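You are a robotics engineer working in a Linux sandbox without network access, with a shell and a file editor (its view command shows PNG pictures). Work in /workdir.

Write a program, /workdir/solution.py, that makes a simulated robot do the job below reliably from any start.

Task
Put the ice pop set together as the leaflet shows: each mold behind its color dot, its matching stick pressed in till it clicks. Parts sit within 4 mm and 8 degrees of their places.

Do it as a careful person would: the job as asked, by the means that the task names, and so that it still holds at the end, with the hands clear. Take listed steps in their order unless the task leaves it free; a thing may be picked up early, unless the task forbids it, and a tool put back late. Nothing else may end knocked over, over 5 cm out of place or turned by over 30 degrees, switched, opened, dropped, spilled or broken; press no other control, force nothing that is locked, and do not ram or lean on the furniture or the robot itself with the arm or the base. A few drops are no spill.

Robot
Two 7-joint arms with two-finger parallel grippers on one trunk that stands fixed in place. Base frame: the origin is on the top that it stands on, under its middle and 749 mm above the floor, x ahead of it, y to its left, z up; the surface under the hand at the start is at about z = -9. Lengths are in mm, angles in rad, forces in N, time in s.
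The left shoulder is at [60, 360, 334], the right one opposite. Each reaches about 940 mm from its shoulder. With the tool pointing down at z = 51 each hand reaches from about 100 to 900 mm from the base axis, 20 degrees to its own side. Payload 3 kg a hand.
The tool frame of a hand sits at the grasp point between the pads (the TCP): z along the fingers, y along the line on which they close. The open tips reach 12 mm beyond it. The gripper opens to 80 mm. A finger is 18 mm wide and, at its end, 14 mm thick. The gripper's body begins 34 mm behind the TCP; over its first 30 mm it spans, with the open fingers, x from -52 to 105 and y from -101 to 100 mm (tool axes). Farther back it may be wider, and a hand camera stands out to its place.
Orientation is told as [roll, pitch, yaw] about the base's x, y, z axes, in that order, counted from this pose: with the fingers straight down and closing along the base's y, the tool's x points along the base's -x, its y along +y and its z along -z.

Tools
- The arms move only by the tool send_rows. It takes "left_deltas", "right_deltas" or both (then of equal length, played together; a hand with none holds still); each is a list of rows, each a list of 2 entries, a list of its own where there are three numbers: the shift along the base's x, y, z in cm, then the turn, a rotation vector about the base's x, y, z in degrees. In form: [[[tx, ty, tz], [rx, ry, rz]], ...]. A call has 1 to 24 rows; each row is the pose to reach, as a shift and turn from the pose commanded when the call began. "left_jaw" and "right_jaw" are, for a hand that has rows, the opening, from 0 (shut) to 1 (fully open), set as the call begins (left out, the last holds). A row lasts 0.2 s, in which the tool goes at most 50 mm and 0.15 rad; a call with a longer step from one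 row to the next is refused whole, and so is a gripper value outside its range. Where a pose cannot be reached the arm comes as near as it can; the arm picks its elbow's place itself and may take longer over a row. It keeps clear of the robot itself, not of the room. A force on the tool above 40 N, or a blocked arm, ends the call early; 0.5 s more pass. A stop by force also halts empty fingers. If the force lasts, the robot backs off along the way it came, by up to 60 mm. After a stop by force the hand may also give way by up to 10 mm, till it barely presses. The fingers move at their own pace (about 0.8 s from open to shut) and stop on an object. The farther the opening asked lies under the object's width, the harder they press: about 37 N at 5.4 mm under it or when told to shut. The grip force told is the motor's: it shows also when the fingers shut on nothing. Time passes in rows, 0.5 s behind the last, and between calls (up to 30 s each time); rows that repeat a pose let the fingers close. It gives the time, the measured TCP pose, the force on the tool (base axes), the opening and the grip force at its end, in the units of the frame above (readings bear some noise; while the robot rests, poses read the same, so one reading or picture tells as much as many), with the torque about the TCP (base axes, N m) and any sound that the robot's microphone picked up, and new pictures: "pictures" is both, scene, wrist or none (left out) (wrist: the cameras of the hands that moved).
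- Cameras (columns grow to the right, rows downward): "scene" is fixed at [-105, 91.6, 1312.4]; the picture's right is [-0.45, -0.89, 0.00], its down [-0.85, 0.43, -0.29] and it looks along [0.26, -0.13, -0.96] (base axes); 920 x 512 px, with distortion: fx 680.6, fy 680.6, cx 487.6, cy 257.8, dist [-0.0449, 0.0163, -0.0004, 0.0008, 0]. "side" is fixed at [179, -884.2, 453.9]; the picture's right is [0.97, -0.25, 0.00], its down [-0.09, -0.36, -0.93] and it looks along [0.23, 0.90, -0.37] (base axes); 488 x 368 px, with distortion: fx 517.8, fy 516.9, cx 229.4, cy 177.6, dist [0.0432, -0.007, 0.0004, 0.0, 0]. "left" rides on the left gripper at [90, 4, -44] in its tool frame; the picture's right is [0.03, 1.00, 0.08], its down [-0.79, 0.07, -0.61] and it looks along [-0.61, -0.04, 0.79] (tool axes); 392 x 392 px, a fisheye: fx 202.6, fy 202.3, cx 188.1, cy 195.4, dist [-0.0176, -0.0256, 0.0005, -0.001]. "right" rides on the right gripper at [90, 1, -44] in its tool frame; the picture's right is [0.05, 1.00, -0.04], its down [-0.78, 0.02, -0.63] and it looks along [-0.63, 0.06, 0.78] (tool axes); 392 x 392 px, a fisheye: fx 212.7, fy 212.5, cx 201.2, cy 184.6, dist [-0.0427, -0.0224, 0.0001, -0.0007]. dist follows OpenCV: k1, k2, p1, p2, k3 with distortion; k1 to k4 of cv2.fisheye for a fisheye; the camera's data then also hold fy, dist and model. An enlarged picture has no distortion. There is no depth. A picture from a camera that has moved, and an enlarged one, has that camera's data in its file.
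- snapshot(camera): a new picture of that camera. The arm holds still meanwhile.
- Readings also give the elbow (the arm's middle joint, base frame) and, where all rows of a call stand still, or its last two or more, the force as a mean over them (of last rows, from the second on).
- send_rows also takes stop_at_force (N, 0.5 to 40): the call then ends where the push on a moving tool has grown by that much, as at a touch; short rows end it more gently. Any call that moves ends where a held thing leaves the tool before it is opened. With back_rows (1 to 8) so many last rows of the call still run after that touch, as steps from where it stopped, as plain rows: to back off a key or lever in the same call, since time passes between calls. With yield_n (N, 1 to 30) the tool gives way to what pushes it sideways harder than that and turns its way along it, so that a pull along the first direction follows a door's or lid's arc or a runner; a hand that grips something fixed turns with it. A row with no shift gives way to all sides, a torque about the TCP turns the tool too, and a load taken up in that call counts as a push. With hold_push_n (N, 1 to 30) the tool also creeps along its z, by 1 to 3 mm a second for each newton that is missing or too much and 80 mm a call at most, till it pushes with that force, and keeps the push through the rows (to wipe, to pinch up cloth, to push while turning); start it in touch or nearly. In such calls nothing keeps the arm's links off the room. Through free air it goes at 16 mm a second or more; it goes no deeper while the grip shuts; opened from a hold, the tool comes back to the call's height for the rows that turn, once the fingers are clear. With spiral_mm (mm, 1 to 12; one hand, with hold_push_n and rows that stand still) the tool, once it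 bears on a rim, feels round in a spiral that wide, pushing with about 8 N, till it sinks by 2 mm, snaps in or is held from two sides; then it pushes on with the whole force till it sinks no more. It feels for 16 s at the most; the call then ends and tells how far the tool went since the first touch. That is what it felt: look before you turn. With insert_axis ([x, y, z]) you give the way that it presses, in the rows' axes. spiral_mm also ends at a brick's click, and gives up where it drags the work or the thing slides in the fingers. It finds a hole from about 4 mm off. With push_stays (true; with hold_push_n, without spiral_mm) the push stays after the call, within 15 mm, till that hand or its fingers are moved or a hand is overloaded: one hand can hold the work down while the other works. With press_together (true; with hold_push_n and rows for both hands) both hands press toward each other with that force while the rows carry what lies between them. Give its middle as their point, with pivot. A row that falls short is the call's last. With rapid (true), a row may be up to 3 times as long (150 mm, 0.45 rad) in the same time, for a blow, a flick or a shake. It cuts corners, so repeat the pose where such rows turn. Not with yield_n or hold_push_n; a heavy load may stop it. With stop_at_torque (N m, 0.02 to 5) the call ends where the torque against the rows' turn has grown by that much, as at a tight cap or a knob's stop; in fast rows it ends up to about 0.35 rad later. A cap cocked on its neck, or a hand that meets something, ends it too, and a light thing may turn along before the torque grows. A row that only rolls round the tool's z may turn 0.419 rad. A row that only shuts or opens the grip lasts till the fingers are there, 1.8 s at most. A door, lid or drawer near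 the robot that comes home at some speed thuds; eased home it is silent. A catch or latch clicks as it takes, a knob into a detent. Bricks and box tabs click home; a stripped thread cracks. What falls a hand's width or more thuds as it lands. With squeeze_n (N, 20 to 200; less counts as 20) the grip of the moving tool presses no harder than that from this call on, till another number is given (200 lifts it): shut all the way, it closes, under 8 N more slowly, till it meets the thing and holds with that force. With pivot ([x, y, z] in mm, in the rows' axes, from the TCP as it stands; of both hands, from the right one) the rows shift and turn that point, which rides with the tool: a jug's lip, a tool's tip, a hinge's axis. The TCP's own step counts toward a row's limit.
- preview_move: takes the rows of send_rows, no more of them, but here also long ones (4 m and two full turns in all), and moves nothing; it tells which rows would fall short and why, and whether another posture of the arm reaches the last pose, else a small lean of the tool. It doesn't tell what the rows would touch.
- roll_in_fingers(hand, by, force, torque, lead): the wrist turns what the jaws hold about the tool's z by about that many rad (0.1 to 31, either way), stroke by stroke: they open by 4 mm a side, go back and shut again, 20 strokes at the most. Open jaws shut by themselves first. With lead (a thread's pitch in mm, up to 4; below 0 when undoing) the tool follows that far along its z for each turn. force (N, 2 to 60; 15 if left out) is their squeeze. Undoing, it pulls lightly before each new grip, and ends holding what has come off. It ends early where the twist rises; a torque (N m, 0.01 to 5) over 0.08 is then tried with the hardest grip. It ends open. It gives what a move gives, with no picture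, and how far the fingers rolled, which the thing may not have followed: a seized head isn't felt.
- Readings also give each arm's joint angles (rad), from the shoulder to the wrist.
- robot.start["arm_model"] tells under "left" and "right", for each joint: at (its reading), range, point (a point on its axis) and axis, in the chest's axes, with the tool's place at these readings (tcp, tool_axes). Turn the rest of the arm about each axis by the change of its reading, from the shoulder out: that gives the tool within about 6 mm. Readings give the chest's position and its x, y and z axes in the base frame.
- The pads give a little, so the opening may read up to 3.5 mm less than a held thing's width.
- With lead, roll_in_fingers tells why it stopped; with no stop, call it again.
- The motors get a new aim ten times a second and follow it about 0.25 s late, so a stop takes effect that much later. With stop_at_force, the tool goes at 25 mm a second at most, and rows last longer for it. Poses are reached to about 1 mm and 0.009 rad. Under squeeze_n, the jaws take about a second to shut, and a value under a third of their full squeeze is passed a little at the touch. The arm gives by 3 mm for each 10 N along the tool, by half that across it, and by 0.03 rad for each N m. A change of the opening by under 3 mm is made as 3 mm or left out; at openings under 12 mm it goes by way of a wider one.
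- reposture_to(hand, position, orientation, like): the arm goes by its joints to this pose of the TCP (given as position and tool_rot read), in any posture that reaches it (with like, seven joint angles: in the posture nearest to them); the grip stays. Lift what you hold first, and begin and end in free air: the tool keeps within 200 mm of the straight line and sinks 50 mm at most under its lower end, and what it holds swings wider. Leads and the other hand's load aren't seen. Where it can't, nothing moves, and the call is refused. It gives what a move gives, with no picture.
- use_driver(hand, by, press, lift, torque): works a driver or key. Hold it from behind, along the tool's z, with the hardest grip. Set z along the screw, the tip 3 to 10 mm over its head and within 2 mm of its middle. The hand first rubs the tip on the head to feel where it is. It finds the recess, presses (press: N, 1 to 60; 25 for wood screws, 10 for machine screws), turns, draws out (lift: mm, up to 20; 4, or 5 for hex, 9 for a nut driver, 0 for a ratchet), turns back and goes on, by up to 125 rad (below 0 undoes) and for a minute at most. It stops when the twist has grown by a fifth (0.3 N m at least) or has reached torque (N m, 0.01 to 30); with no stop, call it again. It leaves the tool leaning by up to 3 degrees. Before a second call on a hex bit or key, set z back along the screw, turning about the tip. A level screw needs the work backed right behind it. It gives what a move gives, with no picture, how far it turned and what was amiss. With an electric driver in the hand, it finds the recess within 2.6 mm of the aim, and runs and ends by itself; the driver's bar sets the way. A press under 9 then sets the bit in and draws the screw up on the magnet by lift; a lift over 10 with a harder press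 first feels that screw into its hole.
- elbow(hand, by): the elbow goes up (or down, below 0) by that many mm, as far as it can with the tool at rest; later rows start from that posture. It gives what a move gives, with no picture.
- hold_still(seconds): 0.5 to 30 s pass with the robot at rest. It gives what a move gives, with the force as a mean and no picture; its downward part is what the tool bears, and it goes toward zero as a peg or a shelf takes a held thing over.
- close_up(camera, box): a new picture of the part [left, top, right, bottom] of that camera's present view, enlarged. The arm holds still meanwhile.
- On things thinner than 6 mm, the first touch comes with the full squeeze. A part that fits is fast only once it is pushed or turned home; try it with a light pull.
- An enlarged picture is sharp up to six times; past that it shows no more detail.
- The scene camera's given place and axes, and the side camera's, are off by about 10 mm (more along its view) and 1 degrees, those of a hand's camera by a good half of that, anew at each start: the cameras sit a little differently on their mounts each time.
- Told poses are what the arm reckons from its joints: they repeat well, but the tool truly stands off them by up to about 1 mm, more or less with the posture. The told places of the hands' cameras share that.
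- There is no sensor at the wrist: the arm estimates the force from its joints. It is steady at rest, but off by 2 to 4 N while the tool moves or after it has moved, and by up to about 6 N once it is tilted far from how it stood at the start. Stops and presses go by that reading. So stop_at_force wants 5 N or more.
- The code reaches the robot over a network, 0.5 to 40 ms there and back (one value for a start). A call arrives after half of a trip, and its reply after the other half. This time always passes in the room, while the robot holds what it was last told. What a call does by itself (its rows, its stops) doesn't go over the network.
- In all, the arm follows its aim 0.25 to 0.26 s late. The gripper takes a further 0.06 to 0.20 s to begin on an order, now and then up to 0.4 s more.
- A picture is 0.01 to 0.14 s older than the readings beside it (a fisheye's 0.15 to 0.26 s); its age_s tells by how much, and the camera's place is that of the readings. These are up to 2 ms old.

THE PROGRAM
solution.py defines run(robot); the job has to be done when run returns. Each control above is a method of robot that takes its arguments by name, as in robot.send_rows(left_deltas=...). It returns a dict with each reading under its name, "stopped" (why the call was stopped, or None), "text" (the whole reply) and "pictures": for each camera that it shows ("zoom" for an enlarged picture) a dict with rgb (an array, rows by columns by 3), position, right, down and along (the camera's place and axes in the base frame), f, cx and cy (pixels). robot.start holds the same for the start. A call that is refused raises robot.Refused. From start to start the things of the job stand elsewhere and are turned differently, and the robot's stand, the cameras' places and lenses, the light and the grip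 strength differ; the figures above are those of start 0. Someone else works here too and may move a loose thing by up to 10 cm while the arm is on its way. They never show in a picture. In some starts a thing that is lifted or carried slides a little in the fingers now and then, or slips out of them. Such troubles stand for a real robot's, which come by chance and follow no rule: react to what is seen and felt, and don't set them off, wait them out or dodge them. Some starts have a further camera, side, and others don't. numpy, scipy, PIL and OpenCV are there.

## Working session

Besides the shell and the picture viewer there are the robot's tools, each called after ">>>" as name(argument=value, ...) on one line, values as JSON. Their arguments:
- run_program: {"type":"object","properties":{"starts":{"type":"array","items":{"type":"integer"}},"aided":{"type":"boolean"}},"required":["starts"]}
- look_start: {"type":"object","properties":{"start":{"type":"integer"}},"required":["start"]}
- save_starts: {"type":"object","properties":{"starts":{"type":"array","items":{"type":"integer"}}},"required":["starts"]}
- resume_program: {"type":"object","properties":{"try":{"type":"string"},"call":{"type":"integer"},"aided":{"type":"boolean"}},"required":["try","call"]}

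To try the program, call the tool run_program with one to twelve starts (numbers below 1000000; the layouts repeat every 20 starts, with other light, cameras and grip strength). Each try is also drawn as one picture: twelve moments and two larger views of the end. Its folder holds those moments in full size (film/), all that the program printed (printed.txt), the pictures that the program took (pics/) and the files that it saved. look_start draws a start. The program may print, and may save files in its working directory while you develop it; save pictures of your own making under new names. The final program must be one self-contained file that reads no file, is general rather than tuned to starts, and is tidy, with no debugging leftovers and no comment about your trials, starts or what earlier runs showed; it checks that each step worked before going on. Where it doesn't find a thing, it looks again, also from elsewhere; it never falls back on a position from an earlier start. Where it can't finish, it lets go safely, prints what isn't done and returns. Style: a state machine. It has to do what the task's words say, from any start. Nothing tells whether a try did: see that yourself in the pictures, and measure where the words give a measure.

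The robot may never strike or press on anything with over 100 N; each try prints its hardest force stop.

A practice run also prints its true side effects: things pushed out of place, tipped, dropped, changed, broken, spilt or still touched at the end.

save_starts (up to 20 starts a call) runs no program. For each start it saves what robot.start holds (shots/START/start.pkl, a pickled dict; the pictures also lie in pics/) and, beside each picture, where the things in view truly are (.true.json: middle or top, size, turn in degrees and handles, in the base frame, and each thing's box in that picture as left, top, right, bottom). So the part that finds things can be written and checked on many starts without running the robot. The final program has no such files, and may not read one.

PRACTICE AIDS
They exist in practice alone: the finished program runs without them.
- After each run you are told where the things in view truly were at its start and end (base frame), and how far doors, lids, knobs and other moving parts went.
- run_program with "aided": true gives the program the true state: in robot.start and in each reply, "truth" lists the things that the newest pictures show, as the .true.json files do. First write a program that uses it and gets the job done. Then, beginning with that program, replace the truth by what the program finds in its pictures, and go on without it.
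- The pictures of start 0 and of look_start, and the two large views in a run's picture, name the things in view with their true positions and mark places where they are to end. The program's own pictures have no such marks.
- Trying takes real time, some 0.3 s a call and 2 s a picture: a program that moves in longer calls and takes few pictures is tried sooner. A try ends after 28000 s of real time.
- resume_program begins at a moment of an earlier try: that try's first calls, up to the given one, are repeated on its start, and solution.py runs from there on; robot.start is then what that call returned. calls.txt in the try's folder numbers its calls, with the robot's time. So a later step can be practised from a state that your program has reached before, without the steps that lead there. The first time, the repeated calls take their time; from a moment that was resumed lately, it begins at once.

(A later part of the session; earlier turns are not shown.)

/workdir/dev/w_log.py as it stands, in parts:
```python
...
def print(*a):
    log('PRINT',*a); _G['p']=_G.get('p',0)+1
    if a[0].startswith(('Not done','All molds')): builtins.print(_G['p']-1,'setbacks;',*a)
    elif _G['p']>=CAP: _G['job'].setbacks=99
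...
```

```bash
cd /workdir; cmp solution.py dev/solution_046.py && cmp solution.py runs/047_start149/solution.py && echo "solution.py = tested version"; python3 - <<'E'
import numpy as np, cv2, glob
# stand x y yaw ; molds r o y g b p (x y yaw) ; sticks r o y g b p (x y yaw), as told after each run
D={140:"310 -37 -168 383 -52 12 316 -68 12 252 -82 12 368 8 -168 302 -7 12 238 -20 12 383 -52 12 316 -67 12 253 -81 -168 368 8 12 303 -7 -167 239 -20 -168",
141:"262 22 -159 335 18 21 274 -7 -159 211 -31 21 312 75 22 250 52 22 188 27 21 336 19 21 274 -7 20 210 -31 -159 312 75 22 250 52 -158 189 27 -159",
142:"279 -5 93 252 -72 93 248 -6 93 246 58 94 313 -67 93 310 -4 93 305 61 94 252 -71 -87 248 -6 94 245 59 -86 313 -67 -86 310 -4 -87 305 62 -86",
143:"271 -104 2 201 -74 -178 269 -71 2 339 -69 -178 204 -138 -178 272 -136 2 341 -134 2 201 -74 2 269 -71 -177 340 -69 2 204 -138 -177 272 -136 1 341 -134 2",
144:"291 -2 4 218 26 5 288 31 5 357 37 4 223 -40 5 293 -35 5 362 -29 5 219 26 5 289 31 5 357 37 4 224 -39 5 293 -35 5 363 -29 -175",
145:"364 92 -75 376 160 105 393 100 105 408 40 106 319 144 106 336 85 106 352 25 106 376 160 105 393 100 -74 408 40 -74 319 145 -74 336 85 -74 352 25 -74",
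146:"320 14 29 244 10 -151 304 42 -151 365 75 29 276 -46 29 335 -14 29 395 19 29 245 10 28 304 42 -151 364 75 -151 277 -46 -151 336 -14 -151 396 19 -152",
147:"237 26 23 164 30 24 224 56 23 286 80 23 188 -29 23 250 -3 23 310 24 23 164 30 24 224 56 -158 286 81 -157 188 -29 -157 250 -3 22 311 24 -157",
148:"326 3 179 395 -32 179 325 -30 -1 254 -29 0 397 33 -1 328 36 -1 257 36 -1 395 -32 179 326 -30 -1 254 -29 -1 397 33 -1 327 36 -1 257 36 179",
149:"216 -35 -157 291 -37 -157 229 -63 23 166 -90 23 266 21 23 204 -5 -157 140 -32 23 292 -37 23 229 -63 -157 167 -90 23 267 22 23 205 -5 23 140 -32 -157"}
S=np.array([(x,y) for y in (32,-32) for x in (-68,0,68)]*2,float)
for k,v in D.items():
    a=np.array(v.split(),float).reshape(-1,3); t=np.radians(a[0,2]); R=np.array([[np.cos(t),-np.sin(t)],[np.sin(t),np.cos(t)]])
    loc=(a[1:,:2]-a[0,:2])@R; s=(loc*S).sum()/(S*S).sum()
    print(k,'size %.3f'%s,'worst off %.1f mm'%np.linalg.norm(loc-s*S,axis=1).max(),'worst turn %d deg'%abs((a[1:,2]-a[0,2]+90)%180-90).max())
E
```

```text
solution.py = tested version
140 size 0.978 worst off 2.3 mm worst turn 1 deg
141 size 0.979 worst off 2.5 mm worst turn 1 deg
142 size 0.952 worst off 1.3 mm worst turn 1 deg
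143 size 1.013 worst off 1.3 mm worst turn 1 deg
144 size 1.025 worst off 1.9 mm worst turn 1 deg
145 size 0.913 worst off 0.9 mm worst turn 1 deg
146 size 1.001 worst off 1.4 mm worst turn 1 deg
147 size 0.979 worst off 1.4 mm worst turn 1 deg
148 size 1.030 worst off 1.8 mm worst turn 1 deg
149 size 1.001 worst off 1.6 mm worst turn 0 deg
```

View /workdir/runs/047_start143/film.png

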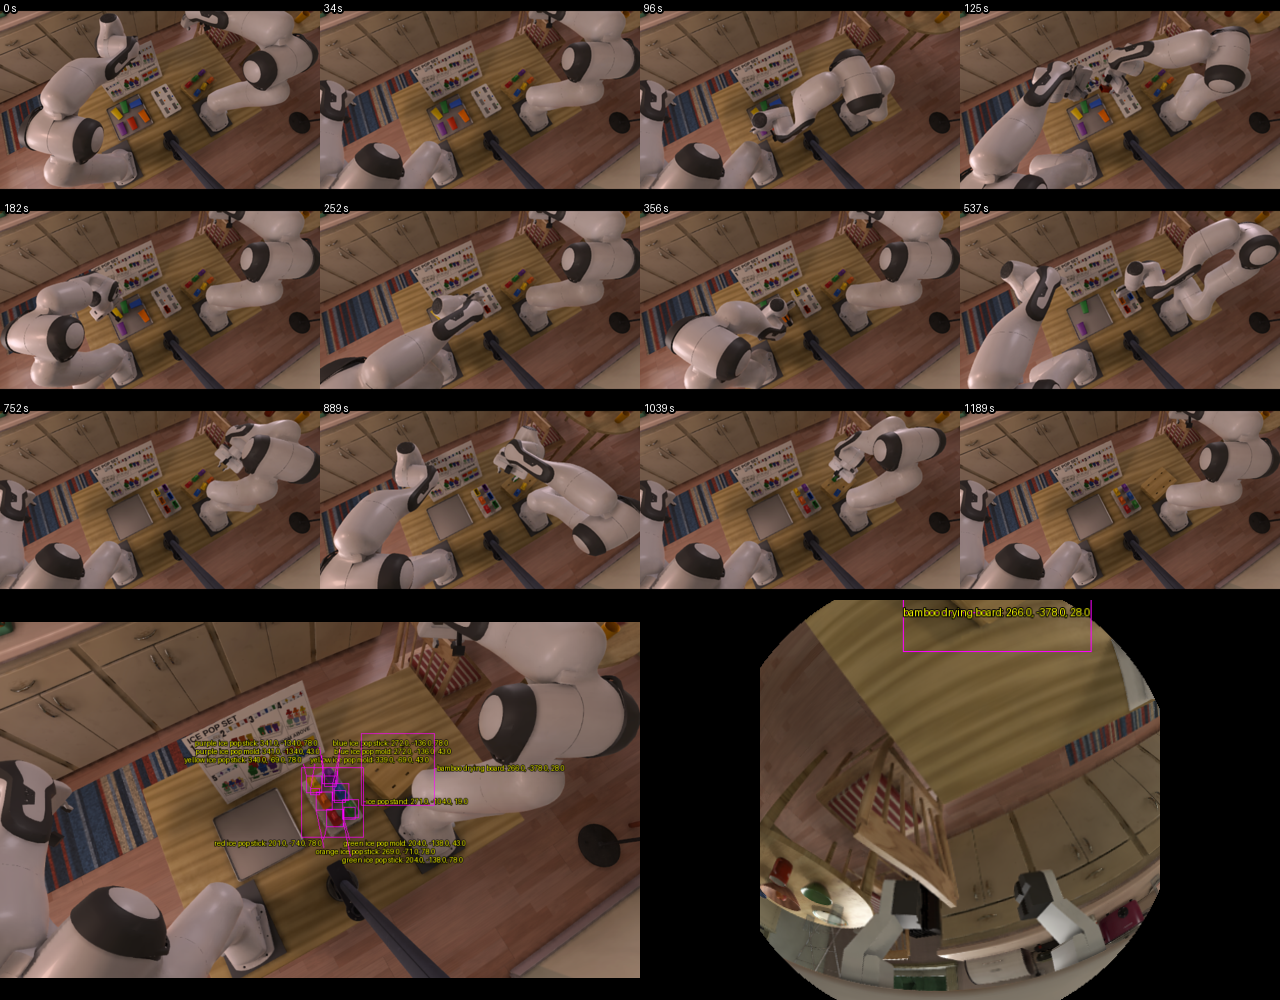

